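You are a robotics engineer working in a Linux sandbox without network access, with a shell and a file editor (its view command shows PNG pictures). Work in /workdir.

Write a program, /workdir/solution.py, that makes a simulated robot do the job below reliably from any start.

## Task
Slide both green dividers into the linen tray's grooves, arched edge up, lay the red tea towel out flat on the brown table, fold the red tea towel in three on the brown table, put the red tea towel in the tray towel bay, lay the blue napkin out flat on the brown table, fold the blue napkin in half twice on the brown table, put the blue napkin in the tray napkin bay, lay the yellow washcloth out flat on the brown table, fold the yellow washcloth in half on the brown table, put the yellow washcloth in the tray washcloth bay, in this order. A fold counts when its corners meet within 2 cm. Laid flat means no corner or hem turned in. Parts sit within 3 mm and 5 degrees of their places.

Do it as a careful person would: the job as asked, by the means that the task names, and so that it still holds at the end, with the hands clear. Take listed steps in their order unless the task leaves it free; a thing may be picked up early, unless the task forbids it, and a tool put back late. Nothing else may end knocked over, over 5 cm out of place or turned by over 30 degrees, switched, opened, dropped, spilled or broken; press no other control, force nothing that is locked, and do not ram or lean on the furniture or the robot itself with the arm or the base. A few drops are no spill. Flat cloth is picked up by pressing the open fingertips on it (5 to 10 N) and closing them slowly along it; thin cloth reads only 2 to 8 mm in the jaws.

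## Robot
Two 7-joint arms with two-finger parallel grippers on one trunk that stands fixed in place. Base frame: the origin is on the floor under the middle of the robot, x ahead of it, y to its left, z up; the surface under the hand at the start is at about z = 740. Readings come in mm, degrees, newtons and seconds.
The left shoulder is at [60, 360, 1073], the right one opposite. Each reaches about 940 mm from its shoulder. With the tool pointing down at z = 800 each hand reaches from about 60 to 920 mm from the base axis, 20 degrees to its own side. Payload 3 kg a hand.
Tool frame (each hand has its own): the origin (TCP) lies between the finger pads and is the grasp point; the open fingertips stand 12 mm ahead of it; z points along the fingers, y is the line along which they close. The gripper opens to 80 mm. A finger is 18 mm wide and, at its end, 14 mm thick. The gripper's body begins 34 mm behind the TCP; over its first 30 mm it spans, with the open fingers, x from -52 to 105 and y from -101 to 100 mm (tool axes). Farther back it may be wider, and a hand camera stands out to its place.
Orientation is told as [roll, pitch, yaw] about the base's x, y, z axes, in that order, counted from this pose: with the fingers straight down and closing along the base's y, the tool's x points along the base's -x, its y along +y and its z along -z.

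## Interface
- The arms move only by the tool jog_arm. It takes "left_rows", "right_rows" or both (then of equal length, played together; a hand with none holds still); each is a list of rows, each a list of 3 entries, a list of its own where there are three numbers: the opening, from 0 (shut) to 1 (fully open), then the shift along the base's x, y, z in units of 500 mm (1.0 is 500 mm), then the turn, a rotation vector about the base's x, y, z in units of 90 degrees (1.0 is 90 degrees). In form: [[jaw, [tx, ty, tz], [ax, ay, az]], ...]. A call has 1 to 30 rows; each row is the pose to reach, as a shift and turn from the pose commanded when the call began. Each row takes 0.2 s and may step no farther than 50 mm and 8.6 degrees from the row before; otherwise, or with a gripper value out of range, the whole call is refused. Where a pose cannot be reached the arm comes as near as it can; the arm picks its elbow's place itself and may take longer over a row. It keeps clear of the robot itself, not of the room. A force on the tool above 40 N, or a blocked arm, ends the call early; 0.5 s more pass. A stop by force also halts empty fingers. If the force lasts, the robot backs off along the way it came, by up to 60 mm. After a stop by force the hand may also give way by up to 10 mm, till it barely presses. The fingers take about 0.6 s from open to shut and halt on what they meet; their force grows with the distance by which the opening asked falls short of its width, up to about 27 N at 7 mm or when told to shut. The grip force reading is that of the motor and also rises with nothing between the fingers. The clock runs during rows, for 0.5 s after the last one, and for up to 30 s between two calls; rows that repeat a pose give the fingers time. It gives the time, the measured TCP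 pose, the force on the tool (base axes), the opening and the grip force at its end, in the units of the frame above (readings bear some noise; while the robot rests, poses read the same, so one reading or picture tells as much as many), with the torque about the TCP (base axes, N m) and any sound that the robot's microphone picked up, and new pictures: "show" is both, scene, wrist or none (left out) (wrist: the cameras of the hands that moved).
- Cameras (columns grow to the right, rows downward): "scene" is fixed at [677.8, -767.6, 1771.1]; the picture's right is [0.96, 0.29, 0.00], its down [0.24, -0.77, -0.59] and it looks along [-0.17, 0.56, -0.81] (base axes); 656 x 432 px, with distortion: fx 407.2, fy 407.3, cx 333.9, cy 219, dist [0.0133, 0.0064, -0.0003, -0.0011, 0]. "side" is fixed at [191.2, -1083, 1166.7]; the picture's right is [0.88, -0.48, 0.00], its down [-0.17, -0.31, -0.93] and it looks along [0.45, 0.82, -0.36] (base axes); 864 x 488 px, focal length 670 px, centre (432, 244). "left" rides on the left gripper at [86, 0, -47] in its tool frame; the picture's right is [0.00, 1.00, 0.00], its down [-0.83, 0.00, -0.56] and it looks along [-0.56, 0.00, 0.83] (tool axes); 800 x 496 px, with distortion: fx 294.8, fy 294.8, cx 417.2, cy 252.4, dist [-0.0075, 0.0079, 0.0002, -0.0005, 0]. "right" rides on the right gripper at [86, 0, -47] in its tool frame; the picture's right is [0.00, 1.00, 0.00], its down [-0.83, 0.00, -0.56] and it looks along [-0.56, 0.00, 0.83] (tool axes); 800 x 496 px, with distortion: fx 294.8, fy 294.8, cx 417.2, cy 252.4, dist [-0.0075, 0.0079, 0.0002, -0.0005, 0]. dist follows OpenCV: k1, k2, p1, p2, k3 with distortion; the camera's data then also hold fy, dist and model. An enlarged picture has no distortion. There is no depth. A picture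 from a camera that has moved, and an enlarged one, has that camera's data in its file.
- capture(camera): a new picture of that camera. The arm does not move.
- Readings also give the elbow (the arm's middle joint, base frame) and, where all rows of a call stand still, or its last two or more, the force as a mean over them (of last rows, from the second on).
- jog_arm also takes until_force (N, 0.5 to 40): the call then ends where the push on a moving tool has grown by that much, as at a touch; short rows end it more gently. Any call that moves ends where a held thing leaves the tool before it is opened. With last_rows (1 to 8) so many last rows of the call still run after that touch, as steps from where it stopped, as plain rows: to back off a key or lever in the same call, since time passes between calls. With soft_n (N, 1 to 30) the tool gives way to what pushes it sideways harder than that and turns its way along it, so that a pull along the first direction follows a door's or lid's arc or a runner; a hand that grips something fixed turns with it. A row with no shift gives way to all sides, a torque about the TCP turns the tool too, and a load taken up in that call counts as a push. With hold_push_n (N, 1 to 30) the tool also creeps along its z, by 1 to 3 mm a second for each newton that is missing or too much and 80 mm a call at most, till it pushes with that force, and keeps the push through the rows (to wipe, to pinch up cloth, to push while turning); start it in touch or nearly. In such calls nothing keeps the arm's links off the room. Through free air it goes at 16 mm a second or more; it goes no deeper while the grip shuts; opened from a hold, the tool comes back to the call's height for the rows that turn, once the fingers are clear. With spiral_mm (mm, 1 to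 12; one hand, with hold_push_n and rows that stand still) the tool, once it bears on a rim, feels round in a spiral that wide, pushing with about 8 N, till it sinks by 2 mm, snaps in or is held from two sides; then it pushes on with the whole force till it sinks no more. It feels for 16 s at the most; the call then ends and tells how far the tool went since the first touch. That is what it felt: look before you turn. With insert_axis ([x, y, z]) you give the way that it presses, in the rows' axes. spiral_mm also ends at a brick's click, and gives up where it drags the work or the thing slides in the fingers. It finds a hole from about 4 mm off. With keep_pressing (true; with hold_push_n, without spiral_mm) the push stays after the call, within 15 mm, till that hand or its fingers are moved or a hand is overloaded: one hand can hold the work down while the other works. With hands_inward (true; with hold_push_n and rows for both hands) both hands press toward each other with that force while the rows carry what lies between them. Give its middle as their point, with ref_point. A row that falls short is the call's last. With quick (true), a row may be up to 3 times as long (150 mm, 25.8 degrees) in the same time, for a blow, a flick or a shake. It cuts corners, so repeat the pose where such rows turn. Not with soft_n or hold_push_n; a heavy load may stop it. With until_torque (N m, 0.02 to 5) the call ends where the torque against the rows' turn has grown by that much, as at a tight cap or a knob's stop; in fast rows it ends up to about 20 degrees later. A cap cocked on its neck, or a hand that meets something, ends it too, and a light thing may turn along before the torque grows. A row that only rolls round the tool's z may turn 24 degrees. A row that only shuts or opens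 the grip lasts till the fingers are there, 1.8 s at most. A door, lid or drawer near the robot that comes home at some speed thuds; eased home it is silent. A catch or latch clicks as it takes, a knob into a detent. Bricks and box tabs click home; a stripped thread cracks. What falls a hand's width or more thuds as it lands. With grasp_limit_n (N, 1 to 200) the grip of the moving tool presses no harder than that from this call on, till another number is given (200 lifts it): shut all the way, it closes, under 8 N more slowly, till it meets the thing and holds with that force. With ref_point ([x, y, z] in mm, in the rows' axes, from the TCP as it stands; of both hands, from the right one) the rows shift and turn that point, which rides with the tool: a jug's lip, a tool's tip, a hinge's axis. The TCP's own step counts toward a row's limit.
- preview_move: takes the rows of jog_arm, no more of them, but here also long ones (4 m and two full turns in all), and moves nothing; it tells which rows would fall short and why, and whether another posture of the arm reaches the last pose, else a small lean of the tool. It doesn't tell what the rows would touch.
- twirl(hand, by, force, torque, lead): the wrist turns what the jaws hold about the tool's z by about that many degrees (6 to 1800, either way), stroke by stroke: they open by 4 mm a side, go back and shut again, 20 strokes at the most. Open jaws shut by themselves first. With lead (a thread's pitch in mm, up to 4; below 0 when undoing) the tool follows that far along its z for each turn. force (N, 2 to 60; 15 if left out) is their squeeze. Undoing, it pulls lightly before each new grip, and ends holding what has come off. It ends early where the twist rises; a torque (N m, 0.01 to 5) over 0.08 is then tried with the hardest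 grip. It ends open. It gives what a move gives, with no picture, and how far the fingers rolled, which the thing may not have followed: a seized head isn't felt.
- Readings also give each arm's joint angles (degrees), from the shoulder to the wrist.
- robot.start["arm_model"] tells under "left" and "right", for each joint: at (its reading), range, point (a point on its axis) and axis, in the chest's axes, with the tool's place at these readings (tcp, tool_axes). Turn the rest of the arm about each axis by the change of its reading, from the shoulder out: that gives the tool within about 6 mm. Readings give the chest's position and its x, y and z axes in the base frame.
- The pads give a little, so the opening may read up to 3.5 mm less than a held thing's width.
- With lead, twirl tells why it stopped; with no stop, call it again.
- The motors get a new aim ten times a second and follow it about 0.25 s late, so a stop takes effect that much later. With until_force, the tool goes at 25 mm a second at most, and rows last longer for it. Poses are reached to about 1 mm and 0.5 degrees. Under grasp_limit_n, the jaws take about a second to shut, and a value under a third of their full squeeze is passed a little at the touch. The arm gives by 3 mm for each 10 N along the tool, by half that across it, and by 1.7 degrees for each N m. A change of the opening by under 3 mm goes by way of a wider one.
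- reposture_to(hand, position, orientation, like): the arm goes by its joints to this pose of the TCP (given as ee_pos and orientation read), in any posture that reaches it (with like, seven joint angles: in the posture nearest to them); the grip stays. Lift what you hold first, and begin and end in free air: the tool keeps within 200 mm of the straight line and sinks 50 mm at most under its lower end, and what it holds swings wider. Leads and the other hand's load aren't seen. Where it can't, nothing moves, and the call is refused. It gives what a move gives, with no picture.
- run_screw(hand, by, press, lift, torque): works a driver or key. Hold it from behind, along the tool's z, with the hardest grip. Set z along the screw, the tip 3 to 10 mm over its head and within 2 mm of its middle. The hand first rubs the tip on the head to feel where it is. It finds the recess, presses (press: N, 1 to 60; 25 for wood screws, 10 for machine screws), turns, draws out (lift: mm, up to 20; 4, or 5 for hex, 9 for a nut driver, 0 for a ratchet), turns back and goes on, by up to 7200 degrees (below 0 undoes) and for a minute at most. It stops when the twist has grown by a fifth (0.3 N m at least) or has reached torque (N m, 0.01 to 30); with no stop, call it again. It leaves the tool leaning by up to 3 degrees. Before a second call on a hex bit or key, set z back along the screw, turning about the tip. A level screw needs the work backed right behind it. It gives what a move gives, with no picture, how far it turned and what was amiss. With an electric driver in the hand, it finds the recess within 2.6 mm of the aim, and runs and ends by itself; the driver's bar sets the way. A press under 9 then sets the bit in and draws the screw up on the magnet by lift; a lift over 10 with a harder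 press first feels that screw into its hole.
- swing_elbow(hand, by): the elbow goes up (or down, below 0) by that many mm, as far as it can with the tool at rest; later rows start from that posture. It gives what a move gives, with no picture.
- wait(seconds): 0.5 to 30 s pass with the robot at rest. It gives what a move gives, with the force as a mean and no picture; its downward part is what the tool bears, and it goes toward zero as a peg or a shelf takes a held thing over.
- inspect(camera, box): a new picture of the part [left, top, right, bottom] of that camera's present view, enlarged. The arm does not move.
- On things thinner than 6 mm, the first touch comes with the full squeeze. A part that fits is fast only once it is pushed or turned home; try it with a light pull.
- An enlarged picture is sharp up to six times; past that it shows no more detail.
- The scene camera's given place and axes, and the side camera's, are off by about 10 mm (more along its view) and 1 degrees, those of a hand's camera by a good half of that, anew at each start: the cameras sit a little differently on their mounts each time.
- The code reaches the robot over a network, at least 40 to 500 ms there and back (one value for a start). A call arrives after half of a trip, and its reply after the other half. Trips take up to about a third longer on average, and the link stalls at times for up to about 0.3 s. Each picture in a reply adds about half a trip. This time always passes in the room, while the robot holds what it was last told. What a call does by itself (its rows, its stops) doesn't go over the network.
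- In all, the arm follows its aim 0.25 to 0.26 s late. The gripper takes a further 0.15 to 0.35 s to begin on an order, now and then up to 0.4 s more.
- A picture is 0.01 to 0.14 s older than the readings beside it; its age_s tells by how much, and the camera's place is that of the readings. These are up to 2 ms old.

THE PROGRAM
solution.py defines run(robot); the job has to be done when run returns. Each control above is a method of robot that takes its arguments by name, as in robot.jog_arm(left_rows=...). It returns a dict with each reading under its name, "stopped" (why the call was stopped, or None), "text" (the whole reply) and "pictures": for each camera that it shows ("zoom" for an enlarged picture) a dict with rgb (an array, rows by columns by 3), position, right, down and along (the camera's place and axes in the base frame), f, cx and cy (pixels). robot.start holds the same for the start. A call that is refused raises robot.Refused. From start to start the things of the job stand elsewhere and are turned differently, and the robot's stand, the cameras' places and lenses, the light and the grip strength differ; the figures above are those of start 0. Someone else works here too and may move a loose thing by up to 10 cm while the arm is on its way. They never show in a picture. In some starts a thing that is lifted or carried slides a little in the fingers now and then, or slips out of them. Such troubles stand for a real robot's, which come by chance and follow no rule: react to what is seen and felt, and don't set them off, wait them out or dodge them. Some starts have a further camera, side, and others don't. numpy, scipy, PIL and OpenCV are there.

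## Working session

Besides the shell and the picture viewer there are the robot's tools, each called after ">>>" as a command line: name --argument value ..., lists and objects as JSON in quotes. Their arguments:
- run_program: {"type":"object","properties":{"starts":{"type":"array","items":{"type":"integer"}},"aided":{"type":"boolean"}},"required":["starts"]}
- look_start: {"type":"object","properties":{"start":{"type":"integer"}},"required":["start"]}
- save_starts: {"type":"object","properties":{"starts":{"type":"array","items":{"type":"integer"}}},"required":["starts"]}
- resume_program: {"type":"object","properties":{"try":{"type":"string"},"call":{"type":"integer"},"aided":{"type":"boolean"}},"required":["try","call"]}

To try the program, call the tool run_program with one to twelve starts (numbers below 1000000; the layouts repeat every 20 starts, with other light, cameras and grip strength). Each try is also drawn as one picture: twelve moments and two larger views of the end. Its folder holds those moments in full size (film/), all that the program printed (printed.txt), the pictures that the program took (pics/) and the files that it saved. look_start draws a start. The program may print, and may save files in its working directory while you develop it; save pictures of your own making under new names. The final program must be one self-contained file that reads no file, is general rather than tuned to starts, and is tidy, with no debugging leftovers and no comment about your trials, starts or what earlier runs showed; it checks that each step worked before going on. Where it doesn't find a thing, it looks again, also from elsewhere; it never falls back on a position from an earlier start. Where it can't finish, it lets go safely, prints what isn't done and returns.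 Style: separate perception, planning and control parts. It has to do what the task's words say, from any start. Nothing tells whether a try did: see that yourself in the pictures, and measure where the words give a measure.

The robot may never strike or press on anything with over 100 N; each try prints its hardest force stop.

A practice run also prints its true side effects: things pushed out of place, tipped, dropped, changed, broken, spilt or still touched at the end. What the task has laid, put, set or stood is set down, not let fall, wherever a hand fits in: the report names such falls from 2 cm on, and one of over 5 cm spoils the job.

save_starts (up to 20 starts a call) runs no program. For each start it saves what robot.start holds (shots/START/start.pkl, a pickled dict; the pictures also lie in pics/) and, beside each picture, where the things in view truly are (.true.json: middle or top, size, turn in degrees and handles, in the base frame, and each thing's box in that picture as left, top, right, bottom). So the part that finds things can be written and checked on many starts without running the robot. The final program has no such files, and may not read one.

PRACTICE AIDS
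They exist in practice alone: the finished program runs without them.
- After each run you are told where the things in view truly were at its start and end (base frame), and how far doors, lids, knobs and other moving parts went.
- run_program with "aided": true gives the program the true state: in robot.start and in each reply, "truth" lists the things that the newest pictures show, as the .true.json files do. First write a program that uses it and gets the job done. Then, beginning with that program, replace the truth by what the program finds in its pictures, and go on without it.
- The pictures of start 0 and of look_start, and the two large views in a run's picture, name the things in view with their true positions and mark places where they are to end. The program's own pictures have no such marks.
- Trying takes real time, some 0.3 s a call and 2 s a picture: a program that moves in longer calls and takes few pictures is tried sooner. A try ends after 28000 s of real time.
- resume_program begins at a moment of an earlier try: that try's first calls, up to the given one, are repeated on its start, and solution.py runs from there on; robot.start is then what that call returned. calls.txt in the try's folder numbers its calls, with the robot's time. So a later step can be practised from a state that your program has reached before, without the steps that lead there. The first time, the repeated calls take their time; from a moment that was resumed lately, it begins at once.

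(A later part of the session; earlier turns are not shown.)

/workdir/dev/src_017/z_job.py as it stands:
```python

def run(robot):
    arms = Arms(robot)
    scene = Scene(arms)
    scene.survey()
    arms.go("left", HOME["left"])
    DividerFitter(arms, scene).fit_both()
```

```bash
cd /workdir; cat src/j_cloth.py src/k_linen.py src/z_job.py
```

```text
# ======================================================================================
# Control: handling cloth
# ======================================================================================

ASIDE = {"left": Pose(vec(330, 470, 1120), tool(-90)), "right": Pose(vec(400, -380, 1050), tool(60))}


class ClothHands:
    """The elementary moves on cloth: look, pinch, let go, trail, spread, turn over and lay in."""

    TAUT, STROKE = 8.0, 45.0

    def __init__(self, arms, scene):
        self.arms, self.scene, self.z = arms, scene, scene.table_z
        self.places, self.misses = {}, 0

    # Looking.

    def outline_in(self, view, cloth, around):
        plan = Plan(view, around, 430, self.z + cloth.thick + 1)
        x, y = np.moveaxis(plan.xy, -1, 0)
        area = (x > self.scene.near_x + 3) & (x < self.scene.near_x + 690) & (y < self.scene.wall_y - 4)
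        mask = cloth_mask(plan, cloth.colour, area & (y > self.scene.tray.middle[1] + TRAY_WIDTH / 2 + 12),
                          np.linalg.norm(plan.xy - self.scene.rest_at, axis=2) < 0.7 * REST_LENGTH)
        return None if mask is None else Outline(plan, mask)

    def view_of(self, spot, yaw=0):
        hand = "left" if spot[1] > -60 else "right"
        target = lifted((spot[0], min(spot[1], self.scene.wall_y - 190)), self.z)
        pose = viewpoint(target + 110 * lifted(toward(yaw), 0), 500, yaw, 24)
        if not feasible(hand, pose):
            pose = overhead(hand, target, 500, yaw, 20)
        self.clear_for([hand])
        return self.arms.view_from(hand, pose, 0.95)

    def look(self, cloth):
        """The cloth's whole outline, from above where it was last seen or put, or else elsewhere."""
        near = self.scene.near_x
        spot, others = self.places[cloth], [vec(near + 200, 100), vec(near + 380, 380), vec(near + 250, -200)]
        for attempt in range(7):
            outline = self.outline_in(self.view_of(spot, -90 * (attempt % 3 == 2)), cloth, spot)
            if outline and not outline.cut_off:
                self.places[cloth] = outline.centre
                return outline
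            spot = outline.box().mean(0) if outline else others[attempt % 3]
        raise Unfinished(f"the {cloth.name} was not found")

    def look_in_bay(self, cloth):
        """Measures the tray anew; the outline of the cloth if it lies in or on its bay, else None."""
        scene, index = self.scene, CLOTHS.index(cloth)
        self.clear_for(["right"])
        view = scene.view_tray(lambda tray: tray.bay(index), 300, 0.72)
        plan = Plan(view, scene.tray.bay(index), 200, self.z + TRAY_FLOOR + cloth.folds[-1].layers * cloth.thick + 5)
        mask = bay_mask(plan, cloth.colour, (abs(scene.tray.local(plan.xy)) < (TRAY_LENGTH / 2 + 10, 165)).all(-1))
        return None if mask is None else Outline(plan, mask)

    # Holding.

    def clear_for(self, hands):
        """Sends an idle hand out of the way."""
        for hand in HANDS:
            if hand not in hands and not self.arms.fly(hand, ASIDE[hand]):
                self.arms.go(hand, ASIDE[hand])

    def hover(self, grips):
        """Brings the hands over their pinches, a little apart and the farther one first."""
        middle = np.mean([grip.pose.at for grip in grips.values()], axis=0)
        poses = {hand: leaning(hand, Pose(grip.pose.at + 45 * unit(grip.pose.at - middle) + 130 * UP, grip.pose.axes))
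                 for hand, grip in sorted(grips.items(), key=lambda item: -item[1].pose.at[0])}
        for busy in (grips, ()):
            self.clear_for(busy)
            if all(self.arms.fly(hand, pose) for hand, pose in poses.items()):
                return True
        return False

    def holding(self, cloth, hands):
        return all(0.25 * cloth.thick + 0.7 < self.arms.width(hand) < 17 for hand in hands)

    def pinch(self, cloth, grips, nip=HEM_NIP, layers=1):
        """Presses the fingertips down and shuts them slowly."""
        arms = self.arms

        def stage(placed, left_open, height=0.0):
            return {hand: Step(*raised(closing_pose(grip, nip, placed), height + sunk[hand]), left_open)
                    for hand, grip in grips.items()}

        sunk, width = dict.fromkeys(grips, layers * cloth.thick), nip.opening
        if not arms.move(in_step(stage(width, width, 50), stage(width, width, 9)), step=36, hold=1):
            self.let_go(grips)
            return False
        stages = [stage(width, width, 9)] * 4
        sunk = {hand: height + 9 for hand, height in sunk.items()}
        for _ in range(6):
            widths = [*np.arange(width, 7, -max(5, width / 9)), 0]
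            for before, after in zip(widths, widths[1:]):
                stages += [stage(max(after, 3), before), stage(max(after, 3), after)]
            if arms.move(in_step(*stages, stage(3, 0)), hold_push_n=nip.press, insert_axis=[0, 0, -1]):
                break
            stages, width = [], min(map(arms.width, grips))
            sunk = {hand: arms.aim[hand].at[2] - closing_pose(grip, nip, width).at[2] for hand, grip in grips.items()}
        held = self.holding(cloth, grips)
        self.misses = 0 if held else self.misses + 1
        if not held:
            self.let_go(grips)
        return held

    def let_go(self, hands, stroke=(0, 0), opening=34):
        """Opens the fingers and rises; a stroke first brushes flat the hem that stood between them."""
        arms = self.arms
        arms.move({hand: [Step(opening=opening)] for hand in hands})
        beyond = {hand: Pose(arms.aim[hand].at + (*stroke, 0), arms.aim[hand].axes) for hand in hands}
        self.mark("open", hands)
        arms.move({hand: [leaning(hand, pose), leaning(hand, raised(pose, 25))] for hand, pose in beyond.items()}, step=14)
        arms.move({hand: [leaning(hand, raised(pose, 125))] for hand, pose in beyond.items()})

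    def carry(self, cloth, grips, stages, **options):
        """Takes pinched cloth through stages; if that fails, what is still held is put back."""
        arms = self.arms

        def held():
            return [arms.width(hand) > 0.7 for hand in grips]

        if all(held()) and arms.move(in_step(*stages), **options) and all(held()):
            return True
        self.places[cloth] = np.mean([arms.aim[hand].at[:2] for hand in grips], axis=0)
        if any(held()):
            start, high = middle_of(grips), self.z + 0.65 * diagonal(cloth)
            above = {hand: leaning(hand, raised(arms.aim[hand], max(high - arms.aim[hand].at[2], 0))) for hand in grips}
            arms.move(in_step(above, carried(grips, start, high), carried(grips, start, self.z + 30)), step=40)
            self.places[cloth] = start
        self.let_go(grips)
        return False

    # Moves.

    def shift(self, cloth, grips, spot):
        """Lifts a heap of cloth and puts it down at a spot."""
        (hand, grip), = grips.items()
        if not (self.hover(grips) and self.pinch(cloth, grips)):
            return False
        yaw, high = -90 if hand == "left" else 60, self.z + 0.7 * diagonal(cloth)
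        path = [tip_pose(grip.pinch.at, high, tool(grip.yaw)), tip_pose(spot, high, tool(yaw)),
                tip_pose(spot, self.z + 25, tool(yaw))]
        if not self.carry(cloth, grips, [{hand: leaning(hand, pose)} for pose in path]):
            return False
        self.places[cloth] = spot
        self.let_go(grips)
        return True

    def trail(self, cloth, grips):
        """Lets the cloth hang from one pinch and draws it out along the table's near side."""
        (hand, grip), = grips.items()
        if not self.pinch(cloth, grips):
            return None
        length, way = diagonal(cloth), vec(0, 1 if hand == "left" else -1)
        middle = self.places[cloth] = vec(self.scene.near_x + 135, 90)
        end = middle + way * length / 2
        start = end - way * (length + 60)

        def at(xy, height, yaw=-135 * way[1]):
            return {hand: leaning(hand, tip_pose(xy, self.z + height, tool(yaw)))}

        if not (self.carry(cloth, grips, [at(grip.pinch.at, 0.7 * length, grip.yaw), at(start, length + 15)], hold=3)
                and self.carry(cloth, grips, [at(start + 60 * way, length - 35), at(end - 35 * way, 28), at(end, 9)],
                               step=36)):
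            return None
        self.let_go(grips)
        return {hand: end}

    def spread_stages(self, cloth, grips):
        """The poses that lift a cloth by two pinches, the middle of its laying place and its length there."""
        scene, (left, right) = self.scene, (grips[hand].pinch.at for hand in HANDS)
        span, bearing = size(left - right) + self.TAUT, 90 + (heading(left - right) + 90) % 360 - 180
        drop = cloth.length if span < 1.15 * cloth.width else cloth.width
        breadth = max(span + 14, cloth.width)
        place = vec(max(scene.near_x + 55, 345) + drop / 2,
                    min(scene.rest_y + 50 + breadth / 2, scene.wall_y - 240 - breadth / 2))
        eased = np.clip(bearing, 55, 125)
        swung = middle_of(grips) + abs(bearing - eased) / 70 * (vec(520, place[1]) - middle_of(grips))
        return [pair_steps(grips, middle_of(grips), self.z + 18, span, bearing),
                pair_steps(grips, swung, self.z + 90, span, eased),
                pair_steps(grips, swung, self.z + 0.6 * drop, span, (eased + 90) / 2),
                pair_steps(grips, vec(400, place[1]), self.z + drop + 10, span)], place, drop

    def can_spread(self, cloth, grips):
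        down = {hand: grip.pose for hand, grip in grips.items()}
        return self.hover(grips) and self.arms.can_move(in_step(down, *self.spread_stages(cloth, grips)[0]))

    def spread(self, cloth, grips, slack):
        """Lifts the cloth by two pinches, pulls them taut and draws it onto the table over its edge."""
        arms, (lift, place, drop) = self.arms, self.spread_stages(cloth, grips)
        hang, span = drop - BITE, lift[-1]["left"].at[1] - lift[-1]["right"].at[1]
        if not (self.pinch(cloth, grips) and self.carry(cloth, grips, lift, step=42)):
            return None
        if slack:
            arms.move(in_step(pair_steps(grips, vec(400, place[1]), self.z + drop + 10, span + slack)),
                      step=5, until_force=3)
            span = arms.pose("left").at[1] - arms.pose("right").at[1] - 2
        end = place[0] + drop / 2 - BITE
        lay = [pair_steps(grips, vec(x, place[1]), self.z + height, span) for x, height in
               (*drawing_path(self.scene.near_x, hang, hang - 48, end), (end, cloth.thick + 4))]
        if not self.carry(cloth, grips, lay, step=32):
            return None
        self.mark("laid", grips)
        self.places[cloth] = place
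        self.let_go(grips, (self.STROKE, 0), 24)
        return {hand: pose.at[:2] for hand, pose in lay[-1].items()}

    def drape(self, cloth, grips, fold, route):
        """Folds a pinched cloth: lets it hang from the hands and lays it down along a route."""
        swing, gathered = swing_to(grips, vec(*fold.way)), middle_of(grips) + fold.nip.bite * vec(*fold.way)
        lift = [carried(grips, gathered, self.z + height, 0, self.TAUT) for height in (22, 0.85 * route[0][1])]
        lay = [carried(grips, spot, self.z + height, swing, self.TAUT) for spot, height in route]
        if not (self.carry(cloth, grips, lift, step=26) and self.carry(cloth, grips, lay[:1], step=26, hold=3)):
            return False
        self.mark("hang", grips)
        if not self.carry(cloth, grips, lay[1:], step=20):
            return False
        self.mark("laid", grips)
        way = unit(route[-1][0] - route[-2][0])
        self.places[cloth] = route[-1][0] - 50 * way
        self.let_go(grips, (fold.nip.opening / 2 + 6) * way, 24)
        return True

    def lay_in(self, cloth, grips, depth):
        """Lets a pinched stack hang, draws its end over the wall of its bay and lays it in."""
        tray, start = self.scene.tray, middle_of(grips)
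        inward = unit(sum(grip.pinch.inward for grip in grips.values()))
        axis, wall, top = ((tray.across, -150, TRAY_RIM) if cloth.lead[1]
                           else (tray.along, -92, TRAY_FLOOR + DIVIDER_HEIGHT))
        bay, way = tray.bay(CLOTHS.index(cloth)), axis * np.sign(axis @ cloth.lead)
        hang = depth - cloth.nip.bite
        end, clear = hang - depth / 2 + 3, TRAY_FLOOR + DIVIDER_HEIGHT + hang + 45

        def lifting(run, height):
            return carried(grips, start + run * inward, self.z + height, 0, self.TAUT)

        def laying(run, height):
            return carried(grips, bay + run * way, self.z + height, swing_to(grips, way), self.TAUT)

        if not self.carry(cloth, grips, [lifting(0, 24), lifting(0.3 * hang, 0.7 * hang),
                                         lifting(0.6 * hang, hang + 10), lifting(0.6 * hang, clear)], step=28):
            return False
        self.mark("hang", grips)
        if not (self.carry(cloth, grips, [laying(wall - 25, clear)], step=30, hold=2)
                and self.carry(cloth, grips, [laying(wall - 25, top + hang - 22), laying(wall + 35, top + hang - 35),
                                              laying(end - 20, TRAY_FLOOR + 40), laying(end, TRAY_FLOOR + 16)], step=16)):
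            return False
        self.mark("down", grips)
        self.let_go(grips, self.LAST_STROKE * way, 24)
        return True

    LAST_STROKE = 22

    def mark(self, what, hands):
        pass

# ======================================================================================
# Control: one cloth from heap to bay
# ======================================================================================

class Linen:
    """Spreads, folds and stows the cloths, judging each move by a new look."""

    PATIENCE = 4200

    def __init__(self, arms, scene):
        self.arms, self.scene, self.z = arms, scene, scene.table_z
        self.hands = ClothHands(arms, scene)
        self.waiting = list(CLOTHS)
        for cloth in CLOTHS:
            outline = self.hands.outline_in(scene.first_views["left"], cloth, SURVEY_AT["left"])
            self.hands.places[cloth] = outline.centre if outline else SURVEY_AT["left"][:2]

    def make_room(self, cloth):
        """Moves the cloths that wait their turn to free spots along the wall."""
        scene, places = self.scene, self.hands.places
        for other in self.waiting:
            for _ in range(3):
                free = [spot for spot in (vec(scene.near_x + run, scene.wall_y - 135) for run in (430, 160))
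                        if all(size(spot - places[one]) > 200 for one in self.waiting if one is not other)]
                if other is cloth or not free or places[other][1] > scene.wall_y - 185:
                    break
                grip = plan_grip("left", heap_pinch(self.hands.look(other), vec(1, 0)), self.z)
                if grip:
                    self.hands.shift(other, {"left": grip}, free[0])

    def put_away(self, cloth):
        """Takes a cloth from heap to bay, beginning anew whenever a step has left it out of shape."""
        for attempt in range(12):
            outline = self.flatten(cloth, shake=attempt > 0)
            for fold in cloth.folds:
                outline = outline and self.fold(cloth, outline, fold)
            if outline and self.stow(cloth, outline):
                self.waiting.remove(cloth)
                return
        raise Unfinished(f"the {cloth.name} would not stay folded")

    def flatten(self, cloth, shake):
        """The outline of the cloth lying flat; to shake out old folds it is first drawn by its top layer."""
        laid, tried = None, []
        for count in range(30):
            if self.arms.reading["t"] > self.PATIENCE:
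                break
            self.make_room(cloth)
            outline = self.hands.look(cloth)
            moves = opening_moves(outline, cloth, laid, tried, 8 * (self.hands.misses % 3))
            if shake and not count:
                moves.insert(0, heap_move(outline))
            elif is_flat(outline, cloth):
                return outline
            laid = self.open_out(cloth, outline, moves, laid, tried)
        raise Unfinished(f"the {cloth.name} would not lie flat")

    def open_out(self, cloth, outline, moves, laid, tried):
        """Makes the best move that the arms can manage; tells how it left the cloth."""
        hands = self.hands
        for move in moves:
            if any(pinch.at[1] > self.scene.wall_y - 125 or (pinch.at - 50 * pinch.inward)[0] < self.scene.near_x
                   for pinch in move.pinches):
                continue
            if move.kind == "trail":
                grips = plan_single(move.pinches[0], self.z)
                if not (grips and hands.hover(grips)):
                    continue
                spots = hands.trail(cloth, grips)
            else:
                slack = 70 if move.kind == "slant" else 0 if coverage(outline, cloth) > 0.85 and min(move.beliefs) > 0.3 else 35
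                grips = next((grips for grips in plan_pairs(move.pinches, self.z)
                              if hands.can_spread(cloth, grips)), None)
                if not grips:
                    continue
                spots = hands.spread(cloth, grips, slack)
            tried.append((move.kind, np.mean([pinch.at for pinch in move.pinches], axis=0), outline.area))
            if not spots:
                return laid if hands.misses else None
            beliefs = [next(belief for pinch, belief in zip(move.pinches, move.beliefs) if pinch is grip.pinch)
                       for grip in grips.values()]
            return Laid(move.kind, np.array([spots[hand] for hand in grips]), beliefs)
        raise Unfinished(f"the {cloth.name} lies out of reach")

    def fold(self, cloth, outline, fold):
        """Makes a fold; the new outline, or None if the cloth has to be spread again."""
        sides = Frame(outline).sides
        for _ in range(3):
            self.make_fold(cloth, outline, fold)
            outline = self.hands.look(cloth)
            if is_folded(outline, fold):
                return outline
            if abs(Frame(outline).sides - sides).max() > 12 or Frame(outline).cut.max() > 12:
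                break
        return None

    def make_fold(self, cloth, outline, fold):
        frame = Frame(outline, fold.way)
        grips = next(filter(self.hands.hover, plan_pairs(line_pinches(frame, fold), self.z)), None)
        return (grips and self.hands.pinch(cloth, grips, fold.nip, fold.layers // 2)
                and self.hands.drape(cloth, grips, fold, fold_route(self.scene, fold, frame)))

    def stow(self, cloth, outline):
        """Puts a folded cloth in its bay; False if it is back on the table and has to be spread again."""
        self.hands.look_in_bay(cloth)
        for _ in range(3):
            self.make_stow(cloth, outline)
            stowed = self.hands.look_in_bay(cloth)
            if stowed and is_folded(stowed, cloth.folds[-1]) and (
                    abs(self.scene.tray.local(stowed.points) - ((CLOTHS.index(cloth) - 1) * BAY_PITCH, 0)) < (97, 152)).all():
                return True
            if stowed:
                self.take_out(cloth, stowed)
                return False
            outline = self.hands.look(cloth)
            if not is_folded(outline, cloth.folds[-1]):
                break
        return False

    def take_out(self, cloth, outline):
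        """Lifts a cloth from its bay, where the hand's body fits between the dividers, onto the table."""
        for _ in range(4):
            tray = self.scene.tray
            outward = tray.along * (1 if cloth is CLOTHS[-1] else -1)
            offset = outline.plan.xy - tray.bay(CLOTHS.index(cloth))
            allowed = (abs(offset @ outward + 26) < 9) & (abs(offset @ tray.across) < 95)
            grip = (outline.mask & allowed).any() and plan_grip(
                "right", heap_pinch(outline, tray.across, allowed), self.z + TRAY_FLOOR, outward)
            if grip:
                self.hands.shift(cloth, {"right": grip}, vec(self.scene.near_x + 190, 100))
            outline = self.hands.look_in_bay(cloth)
            if not outline:
                return
        raise Unfinished(f"the {cloth.name} lies in the tray out of shape")

    def make_stow(self, cloth, outline):
        frame, deeper = Frame(outline, cloth.handle), cloth.nip.bite - BITE
        if frame.sides[2] > 200:
            options = plan_pairs(end_pinches(outline, *frame.tips[1:3], deeper), self.z)
        else:
            grip = plan_grip("right", middle_pinch(outline, *frame.tips[1:3], deeper), self.z, vec(-1, -1))
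            options = [{"right": grip}] if grip else []
        grips = next(filter(self.hands.hover, options), None)
        return (grips and self.hands.pinch(cloth, grips, cloth.nip, cloth.folds[-1].layers)
                and self.hands.lay_in(cloth, grips, frame.sides[1::2].mean()))


# ======================================================================================
# The job
# ======================================================================================

def run(robot):
    arms, left_to_do = Arms(robot), ["fit the dividers", *(f"fold and stow the {cloth.name}" for cloth in CLOTHS)]
    try:
        scene = Scene(arms)
        scene.survey()
        arms.go("left", HOME["left"])
        DividerFitter(arms, scene).fit_both()
        left_to_do.pop(0)
        linen = Linen(arms, scene)
        for cloth in CLOTHS:
            linen.put_away(cloth)
            left_to_do.pop(0)
    except (Unfinished, robot.Refused) as trouble:
        print(f"Stopped: {trouble}. Not done: {'; '.join(left_to_do)}.")
```

```bash
cd /workdir; cat dev/x8.py dev/dbg2.py dev/debug.py dev/dc.py dev/build.sh dev/ev.py; cat src/h_scene.py; ls runs; ls runs/* | head -60
```

```text
def wide(arms,hands,tag):
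    for h in hands:
        p=SPY[0].r.inspect(camera=h,box=[167,168,667,478])['pictures']['zoom']
        cv2.imwrite(f'f{SPY[0].n:03d}_{tag}_{h[0]}.jpg',cv2.resize(p['rgb'][:,:,::-1],(600,372),interpolation=cv2.INTER_AREA))
def close_look(arms,o,tag):
    lo,hi=o.points[:,1].min(),o.points[:,1].max()
    P={'left':viewpoint(vec(o.centre[0],hi-15,742),150,-90,-12),'right':viewpoint(vec(o.centre[0],lo+15,742),150,90,-12)}
    if P['left'].at[1]>480: P['left']=viewpoint(vec(o.centre[0],hi-15,742),170,-90,5)
    for h in HANDS:
        if arms.fly(h,P[h]):
            arms.go(h,P[h],80,hold=1); p=arms.picture(h,[237,140,597,340])
            cv2.imwrite(f'c{SPY[0].n:03d}_{tag}_{h[0]}.jpg',cv2.resize(p['rgb'][:,:,::-1],(720,400),interpolation=cv2.INTER_AREA))
def desc(o):
    f=Frame(o); return ' '.join('%d'%s for s in f.sides)+' c%d b%d'%(f.cut.max(),f.bulge)
def instrument(L,limit,close=True):
    arms,H=L.arms,L.hands; Linen.PATIENCE=limit
    def mark(what,hands):
        who=sys._getframe(1).f_code.co_name
        if who in('lay_in','drape'):
            if what=='hang': far_snap(np.mean([arms.pose(h).at for h in hands],0)-(0,0,70),who,170)
            wide(arms,list(hands),who[:3]+what)
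            log('NOTE',who,what,[arms.width(h) for h in hands])
    H.mark=mark
    def bay(o,s,c):
        log('NOTE BAY',c.colour,o and desc(o),s.scene.tray.middle,round(s.scene.tray.angle,1))
        if o:
            im=o.plan.rgb[:,:,::-1].copy(); truth(c,'bay'); pickle.dump((cv2.imencode('.png',im)[1],o.plan.origin,s.scene.tray.middle,s.scene.tray.angle),open(f'bay{SPY[0].n:03d}{c.colour[0]}.pkl','wb'))
            im=cv2.resize(im[70:330,30:370],None,fx=1.5,fy=1.5,interpolation=cv2.INTER_CUBIC); cv2.putText(im,desc(o)+' '+LAST.get('var',''),(5,380),0,.7,(255,255,255),2); cv2.imwrite(f'b{SPY[0].n:03d}{c.colour[0]}.jpg',im)
    wrap(ClothHands,'look_in_bay',bay)
    def folded(r,s,c,o,f): LAST['tag']='F%d'%(c.folds.index(f)+1)
    wrap(Linen,'make_fold',folded)
    def foldres(r,s,c,o,f):
        log('NOTE FOLD',c.colour,c.folds.index(f)+1,bool(r),desc(LAST['o']),'t=%d'%arms.reading['t'])
        if close and f is c.folds[-1]: close_look(arms,LAST['o'],c.colour[0]+'YN'[not r])
    wrap(Linen,'fold',foldres)
    wrap(Linen,'flatten',lambda r,s,c,**k: log('NOTE FLAT',c.colour,desc(r),'t=%d'%arms.reading['t']))
    wrap(Linen,'stow',lambda r,s,c,o: log('NOTE STOW',c.colour,r,LAST.get('var'),'t=%d'%arms.reading['t']))
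def EXP(robot,key):
    arms,scene=quick_scene(robot); L=Linen(arms,scene); instrument(L,LIMIT)
    T,N,W=CLOTHS; order=[(T,N,W),(N,T,W),(T,W,N),(N,W,T),(W,N,T),(W,T,N)][(0,1,2,3,0,1,4,5,2,3,0,1)[key%12]]
    ms=Linen.make_stow; count=[key]
    def make_stow(s,c,o):
        if c is W:
            count.append(0); k=(key//2+len(count))%2; LAST['var']=('H46','L32')[k]; NIPS[c.name]=(STACK_NIP,Nip(32,44,0,8))[k]; return ms(s,c,o)
        b=(14,18,22,28)[count[0]%4]; count[0]+=1; LAST['var']='L%d'%b; NIPS[c.name]=Nip(b,b+12,0,7)
        return ms(s,c,o)
    Linen.make_stow=make_stow
    for c in order:
        try: L.put_away(c)
        except Unfinished as e: log('NOTE Unfinished',e); break
NIPS={}; LIMIT=900
_nip=Cloth.nip
Cloth.nip=property(lambda c: NIPS.get(c.name) or _nip.__get__(c))
# ---- cloth dev hooks
def snap(arms,hands,tag):
    for h in hands:
        p=SPY[0].r.inspect(camera=h,box=[267,230,567,416])['pictures']['zoom']
        cv2.imwrite(f'f{SPY[0].n:03d}_{tag}_{h[0]}.jpg',cv2.resize(p['rgb'][:,:,::-1],(400,248),interpolation=cv2.INTER_AREA))
def far_snap(at,tag,half=230):
    "zoom of the fixed cameras round a place; refreshes the truth"
    for cam in ('scene','side'):
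        c=SPY[0].start['pictures'].get(cam)
        if not c: continue
        d=at-vec(*c['position']); z=d@c['along']; u=c['cx']+c['f']*(d@c['right'])/z; v=c['cy']+c['f']*(d@c['down'])/z; r=c['f']*half/z
        H,W=c['rgb'].shape[:2]; u=np.clip(u,r*1.2,W-r*1.2); v=np.clip(v,r,H-r)
        p=SPY[0].inspect(camera=cam,box=[int(u-r*1.2),int(v-r),int(u+r*1.2),int(v+r)])['pictures']['zoom']
        cv2.imwrite(f's{SPY[0].n:03d}_{tag}_{cam}.jpg',cv2.resize(p['rgb'][:,:,::-1],(480,400),interpolation=cv2.INTER_AREA))
LAST={}
def _looked(o,s,cloth):
    f=Frame(o); sides=[round(x) for x in f.sides]
    log('   LOOK',cloth.colour,'area %.3f'%(o.area/cloth.length/cloth.width),'sides',sides,'cut',f.cut.round(),'bulge',round(f.bulge),'at',o.centre)
    LAST.update(o=o,name=f'o{SPY[0].n:03d}{cloth.colour[0]}.jpg',text=' '.join(map(str,sides))+' c%d '%f.cut.max()+LAST.pop('tag',''))
    draw(o,LAST['name'],text=LAST['text'])
    if SAVE: pickle.dump((cv2.imencode('.png',o.plan.rgb)[1],o.plan.origin,np.packbits(o.plan.seen),cloth.colour,s.scene.near_x,s.scene.wall_y),open(f'p{SPY[0].n:03d}.pkl','wb'))
SAVE=True
wrap(ClothHands,'look',_looked)
_hold=ClothHands.holding
def _holding(s,cloth,hands):
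    LAST['w']=[s.arms.width(h) for h in hands]; return _hold(s,cloth,hands)
ClothHands.holding=_holding
def _pinched(r,s,cloth,grips,*a,**k):
    who=sys._getframe(2).f_code.co_name; P=[g.pinch for g in grips.values()]
    log('   PINCH',who,r,LAST.pop('w',None))
    if 'o' in LAST: draw(LAST['o'],LAST['name'],marks=[p.at for p in P],lines=[(p.at,p.at-30*p.inward) for p in P],text=LAST['text']+' '+who[:6]+('' if r else ' X'))
wrap(ClothHands,'pinch',_pinched)
def quick_scene(robot):
    arms=Arms(robot); scene=Scene(arms); scene.survey()
    arms.go("left", HOME["left"]); DividerFitter(arms, scene).fit_both()
    log('scene',scene.table_z,scene.near_x,scene.wall_y,scene.rest_y)
    return arms,scene
def truth(cloth,tag=''):
    t=SPY[0].T.get(cloth.name); log('   TRUTH',tag,cloth.colour,{k:v for k,v in (t or {}).items() if k not in('name','box')})
# ---- dev harness
import pickle, sys, traceback, os
np.set_printoptions(precision=1,suppress=True,linewidth=200)
_LOG=[]
def log(*a):
    if not _LOG: _LOG.append(open('log.txt','w'))
    print(*a,file=_LOG[0],flush=True)
class Spy:
    def __init__(s,r): s.r=r; s.start=r.start; s.Refused=r.Refused; s.n=0; s.T={}
    def __getattr__(s,name):
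        def f(**kw):
            try: r=getattr(s.r,name)(**kw); s.n+=1
            except s.Refused as e: log('   REFUSED',name,str(e)[:200]); raise
            for t in r.get('truth') or []: s.T[t['name']]=t
            who=[]; fr=sys._getframe(1)
            while fr and len(who)<2:
                c=fr.f_code.co_name
                if c not in ('move','go','rise','view','picture','view_from','f','<listcomp>','<dictcomp>') and not c.startswith('_'): who.append(c)
                fr=fr.f_back
            if 'left_ee_pos' in r:
                hs=[h for h in HANDS if h+'_rows' in kw] or HANDS
                log(f"[{s.n}] {'<'.join(who)} t={r['t']:.1f}",*[k[:4] for k in kw if 'rows' not in k],('STOP '+r['stopped'][8:100]) if r['stopped'] else '',*[f"{h[0]}:{r[h+'_ee_pos']}{r[h+'_orientation']} F{np.array(r[h+'_contact_force'])} w{r[h+'_gripper_width']} J{[round(a) for a in r[h+'_joint angles']]} E{[round(a) for a in r[h+'_elbow']]}".replace(', ',',') for h in hs],*[(k+str(r[k]))[:150] for k in r if 'reach' in k or 'sound' in k or 'short' in k])
            else: log(f"[{s.n}] {name} {'<'.join(who)}")
            return r
        return f
def which(robot):
    return min(KEYS,key=lambda k:size(vec(*KEYS[k])-robot.start['right_ee_pos'][:2]))
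def wrap(owner,name,after):
    g=owner[name] if isinstance(owner,dict) else getattr(owner,name)
    def _w(*a,**k):
        r=g(*a,**k); after(r,*a,**k); return r
    if isinstance(owner,dict): owner[name]=_w
    else: setattr(owner,name,_w)
SPY=[]
def dump(name,x): pickle.dump(x,open(f'{name}{SPY[0].n:03d}.pkl','wb'))
def _fd(r,views,z):
    for p in r: log('    DIV',p.at,'yaw %.1f'%((heading(p.axes[:,1]))%180-90),'arch',p.axes[:,2]*57.3)
wrap(globals(),'find_dividers',_fd)
wrap(globals(),'fit_tray',lambda r,*a: log('    TRAY',r and (r.middle,round(r.angle,2))))
_run=run
def run(robot):
    s=Spy(robot); SPY.append(s)
    try: EXP(s,which(robot)) if 'EXP' in globals() else _run(s)
    except Exception: log(traceback.format_exc()); print(traceback.format_exc()[-300:])
def draw(o,name=None,marks=(),lines=(),text=''):
    im=o.plan.rgb[:,:,::-1].copy(); im[~o.plan.seen]//=3
    P=lambda xy: tuple(int(v) for v in np.round(o.plan.pixel(xy)))
    cv2.polylines(im,[np.round(o.plan.pixel(o.points)).astype(np.int32)],True,(0,255,0),1)
    for c in o.tips:
        cv2.circle(im,P(c.at),3,(255,255,0),1)
        if c.trueness>0.05 or c.angle<80: cv2.putText(im,f"{c.angle:.0f}/{c.trueness:.1f}",tuple(np.array(P(c.at-c.inward*20))-[30,-5]),0,0.55,(255,255,255),1,cv2.LINE_AA)
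    for p in marks: cv2.circle(im,P(p),7,(255,0,255),2)
    for a,b in lines: cv2.line(im,P(a),P(b),(255,0,255),3)
    q=np.array(P(o.centre))+300; im=np.pad(im,((300,300),(300,300),(0,0)))[q[1]-250:q[1]+250,q[0]-280:q[0]+280].copy()
    cv2.putText(im,text,(5,490),0,0.8,(0,0,0),4,cv2.LINE_AA); cv2.putText(im,text,(5,490),0,0.8,(255,255,255),2,cv2.LINE_AA)
    if name: cv2.imwrite(name,im)
    return im
def tile(ims,cols,w):
    ims=[cv2.resize(i,(w,w*ims[0].shape[0]//ims[0].shape[1]),interpolation=cv2.INTER_AREA) for i in ims]
    ims+=[ims[0]*0]*(-len(ims)%cols)
    return np.vstack([np.hstack(ims[k:k+cols]) for k in range(0,len(ims),cols)])
#!/bin/bash
# build.sh [experiment file]: dev build with logging
cd /workdir; cat src/*.py dev/keys.py dev/debug.py dev/dc.py dev/dbg2.py $@ > solution.py; python3 -m py_compile solution.py && python3 -m pyflakes solution.py 2>/dev/null | head -20
import sys,re
r=sys.argv[1]
for s in sys.argv[2:]:
    out=[];t=0; txt=open(f'/workdir/runs/{r}_start{s}/log.txt').read()
    for l in txt[txt.find('\nscene'):].split('\n'):
        l=l.strip()
        if l.startswith('LOOK'):
            m=re.match(r'LOOK (\w)\w+ area (\S+)',l); out.append(f'{m[1]}{float(m[2])*100:.0f}')
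        elif l.startswith('PINCH'):
            w=l.split(); out.append({'make_fold':'F','make_stow':'G','spread':'S','trail':'T','shift':'sh'}.get(w[1],w[1])+('X' if w[2]=='False' else '')+(''.join(w[3:]) if w[2]=='False' or 'make' in w[1] else ''))
        elif 'REFUSED' in l: out.append('ref')
        elif 'STOP' in l and 'changed by' not in l: out.append('!'+l.split()[0]+('force' if 'limit' in l else '' if 'left the' in l else 'block' if 'blocked' in l else '?'))
        elif l.startswith('NOTE') and not re.match(r'NOTE (drape|lay_in|BAY \w+ None)',l): out.append('{'+re.sub(r'\[.*','',l[5:]).replace('True','Y').replace('False','N').replace('yellow ','').replace('blue ','').replace('red ','')+'}')
        elif 'Unfinished:' in l or 'Error' in l: out.append('<'+l[-40:].replace('Unfinished: ','')+'>')
        m=re.search(r' t=([\d.]+)',l)
        if m: t=m[1]
    print(s+':',' '.join(out),'t='+t)

# ======================================================================================
# Control: looking round
# ======================================================================================

HOME = {"left": Pose(vec(380, 430, 1080), tool()), "right": Pose(vec(380, -430, 1080), tool())}
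SURVEY_AT = {"left": vec(540, 250, NOMINAL_TABLE), "right": vec(600, -400, NOMINAL_TABLE)}
SURVEY_VIEWS = ((330, -45, 30), (330, -35, 0), (330, 35, 0), (330, 45, 30), (450, 0, 25))


class Scene:
    """What has been measured of the table and the tray."""

    def __init__(self, arms):
        self.arms = arms
        self.table_z = self.near_x = self.wall_y = self.tray = self.rest_at = self.rest_y = None
        self.first_views = {}

    def survey(self):
        """Calibrates both hand cameras on their halves of the table, and measures the table."""
        pictures = {hand: [] for hand in HANDS}
        for shift in (0, -60):
            for height, yaw, pitch in SURVEY_VIEWS:
                self.arms.move({hand: [viewpoint(SURVEY_AT[hand] + (shift, 0, 0), height, sign * yaw, pitch)]
                                for hand, sign in zip(HANDS, (-1, 1))}, hold=2, show="wrist")
                for hand in HANDS:
                    pictures[hand].append(self.arms.reading["pictures"].get(hand)
                                          or self.arms.picture(hand))
            results = {hand: calibrate(pictures[hand], SURVEY_AT[hand]) for hand in HANDS}
            if all(mount is not None for mount, _ in results.values()):
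                break
        else:
            raise Unfinished("the hand cameras found too little to calibrate on")
        for hand in HANDS:
            self.arms.mount[hand] = results[hand][0]
            self.first_views[hand] = View(pictures[hand][-1], results[hand][0])
        view = self.first_views["left"]
        self.table_z = table_height(results["left"][1])
        self.near_x = table_edge(view, self.table_z, 0, (180, 420), (-100, 500))
        self.wall_y = table_edge(view, self.table_z, 1, (500, 780), (self.near_x + 20, self.near_x + 400))
        self.find_tray(self.first_views["right"])

    def find_tray(self, view=None):
        """Searches the right half of the table for the tray, from several places if need be."""
        rim_z = self.table_z + TRAY_RIM
        for shift in ((0, 0), (0, -120), (-100, 0), (0, 140)):
            if view is None:
                pose = overhead("right", SURVEY_AT["right"] + (*shift, 0), 450, 0, 25)
                view = self.arms.view_from("right", pose)
            tray = fit_tray(view, rim_z, search_tray(view, rim_z))
            if tray and self.tray:
                self.tray = Tray(tray.middle, tray.angle + 180 * (tray.along @ self.tray.along < 0))
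            elif tray:
                self.tray = orient_tray(view, self.table_z + TRAY_FLOOR, tray)
            if tray:
                return
            view = None
        raise Unfinished("the tray was not found")

    def view_tray(self, spot_of, height, zoom):
        """A view from above a spot of the tray, on which the tray's pose is measured anew."""
        rim_z = self.table_z + TRAY_RIM
        for _ in range(3):
            facing = 180 + (self.tray.angle + 90) % 180 - 90
            pose = overhead("right", lifted(spot_of(self.tray), rim_z), height, facing)
            view = self.arms.view_from("right", pose, zoom)
            tray = fit_tray(view, rim_z, self.tray)
            if tray:
                self.tray = tray
                return view
            self.find_tray()
        raise Unfinished("the tray could not be measured")

002_start0
003_start1
003_start12
003_start13
003_start2
003_start4
003_start8
004_start0
004_start10
004_start11
004_start5
004_start6
004_start7
005_start0
005_start10
005_start11
005_start15
005_start16
005_start17
005_start19
005_start2
005_start5
005_start6
005_start7
005_start9
006_start5
007_start0
007_start10
007_start13
007_start16
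007_start18
007_start2
007_start4
007_start5
007_start6
007_start7
007_start8
007_start9
008_start0
008_start1
008_start11
008_start12
008_start14
008_start15
008_start17
008_start19
008_start3
008_start7
008_start8
008_start9
009_start0
009_start1
009_start10
009_start11
009_start2
009_start3
009_start4
009_start5
009_start6
009_start7
009_start8
009_start9
010_start0
010_start1
010_start10
010_start11
010_start2
010_start3
010_start4
010_start5
010_start6
010_start7
010_start8
010_start9
011_start0
011_start1
012_start0
012_start1
012_start2
012_start3
012_start4
012_start5
013_start0
013_start1
013_start10
013_start11
013_start2
013_start3
013_start4
013_start5
013_start6
013_start7
013_start8
013_start9
014_start0
014_start1
014_start2
014_start3
014_start4
014_start5
015_start0
015_start1
015_start10
015_start11
015_start2
015_start3
015_start4
015_start5
015_start6
015_start7
015_start8
015_start9
016_start0
016_start3
016_start5
017_start0
017_start1
017_start10
017_start11
017_start2
017_start3
017_start4
017_start5
017_start6
017_start7
017_start8
017_start9
018_start0
018_start1
018_start2
018_start3
018_start4
018_start5
019_start0
019_start1
019_start10
019_start11
019_start2
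019_start3
019_start4
019_start5
019_start6
019_start7
019_start8
019_start9
runs/002_start0:
calls.txt
film
film.png
pics
printed.txt
solution.py

runs/003_start1:
cal.pkl
calls.txt
film
film.png
pics
printed.txt
solution.py

runs/003_start12:
cal.pkl
calls.txt
film
film.png
pics
printed.txt
solution.py

runs/003_start13:
cal.pkl
calls.txt
film
film.png
pics
printed.txt
solution.py

runs/003_start2:
cal.pkl
calls.txt
film
film.png
pics
printed.txt
solution.py

runs/003_start4:
cal.pkl
calls.txt
film
film.png
pics
printed.txt
solution.py

runs/003_start8:
cal.pkl
calls.txt
film
film.png
pics
printed.txt
```

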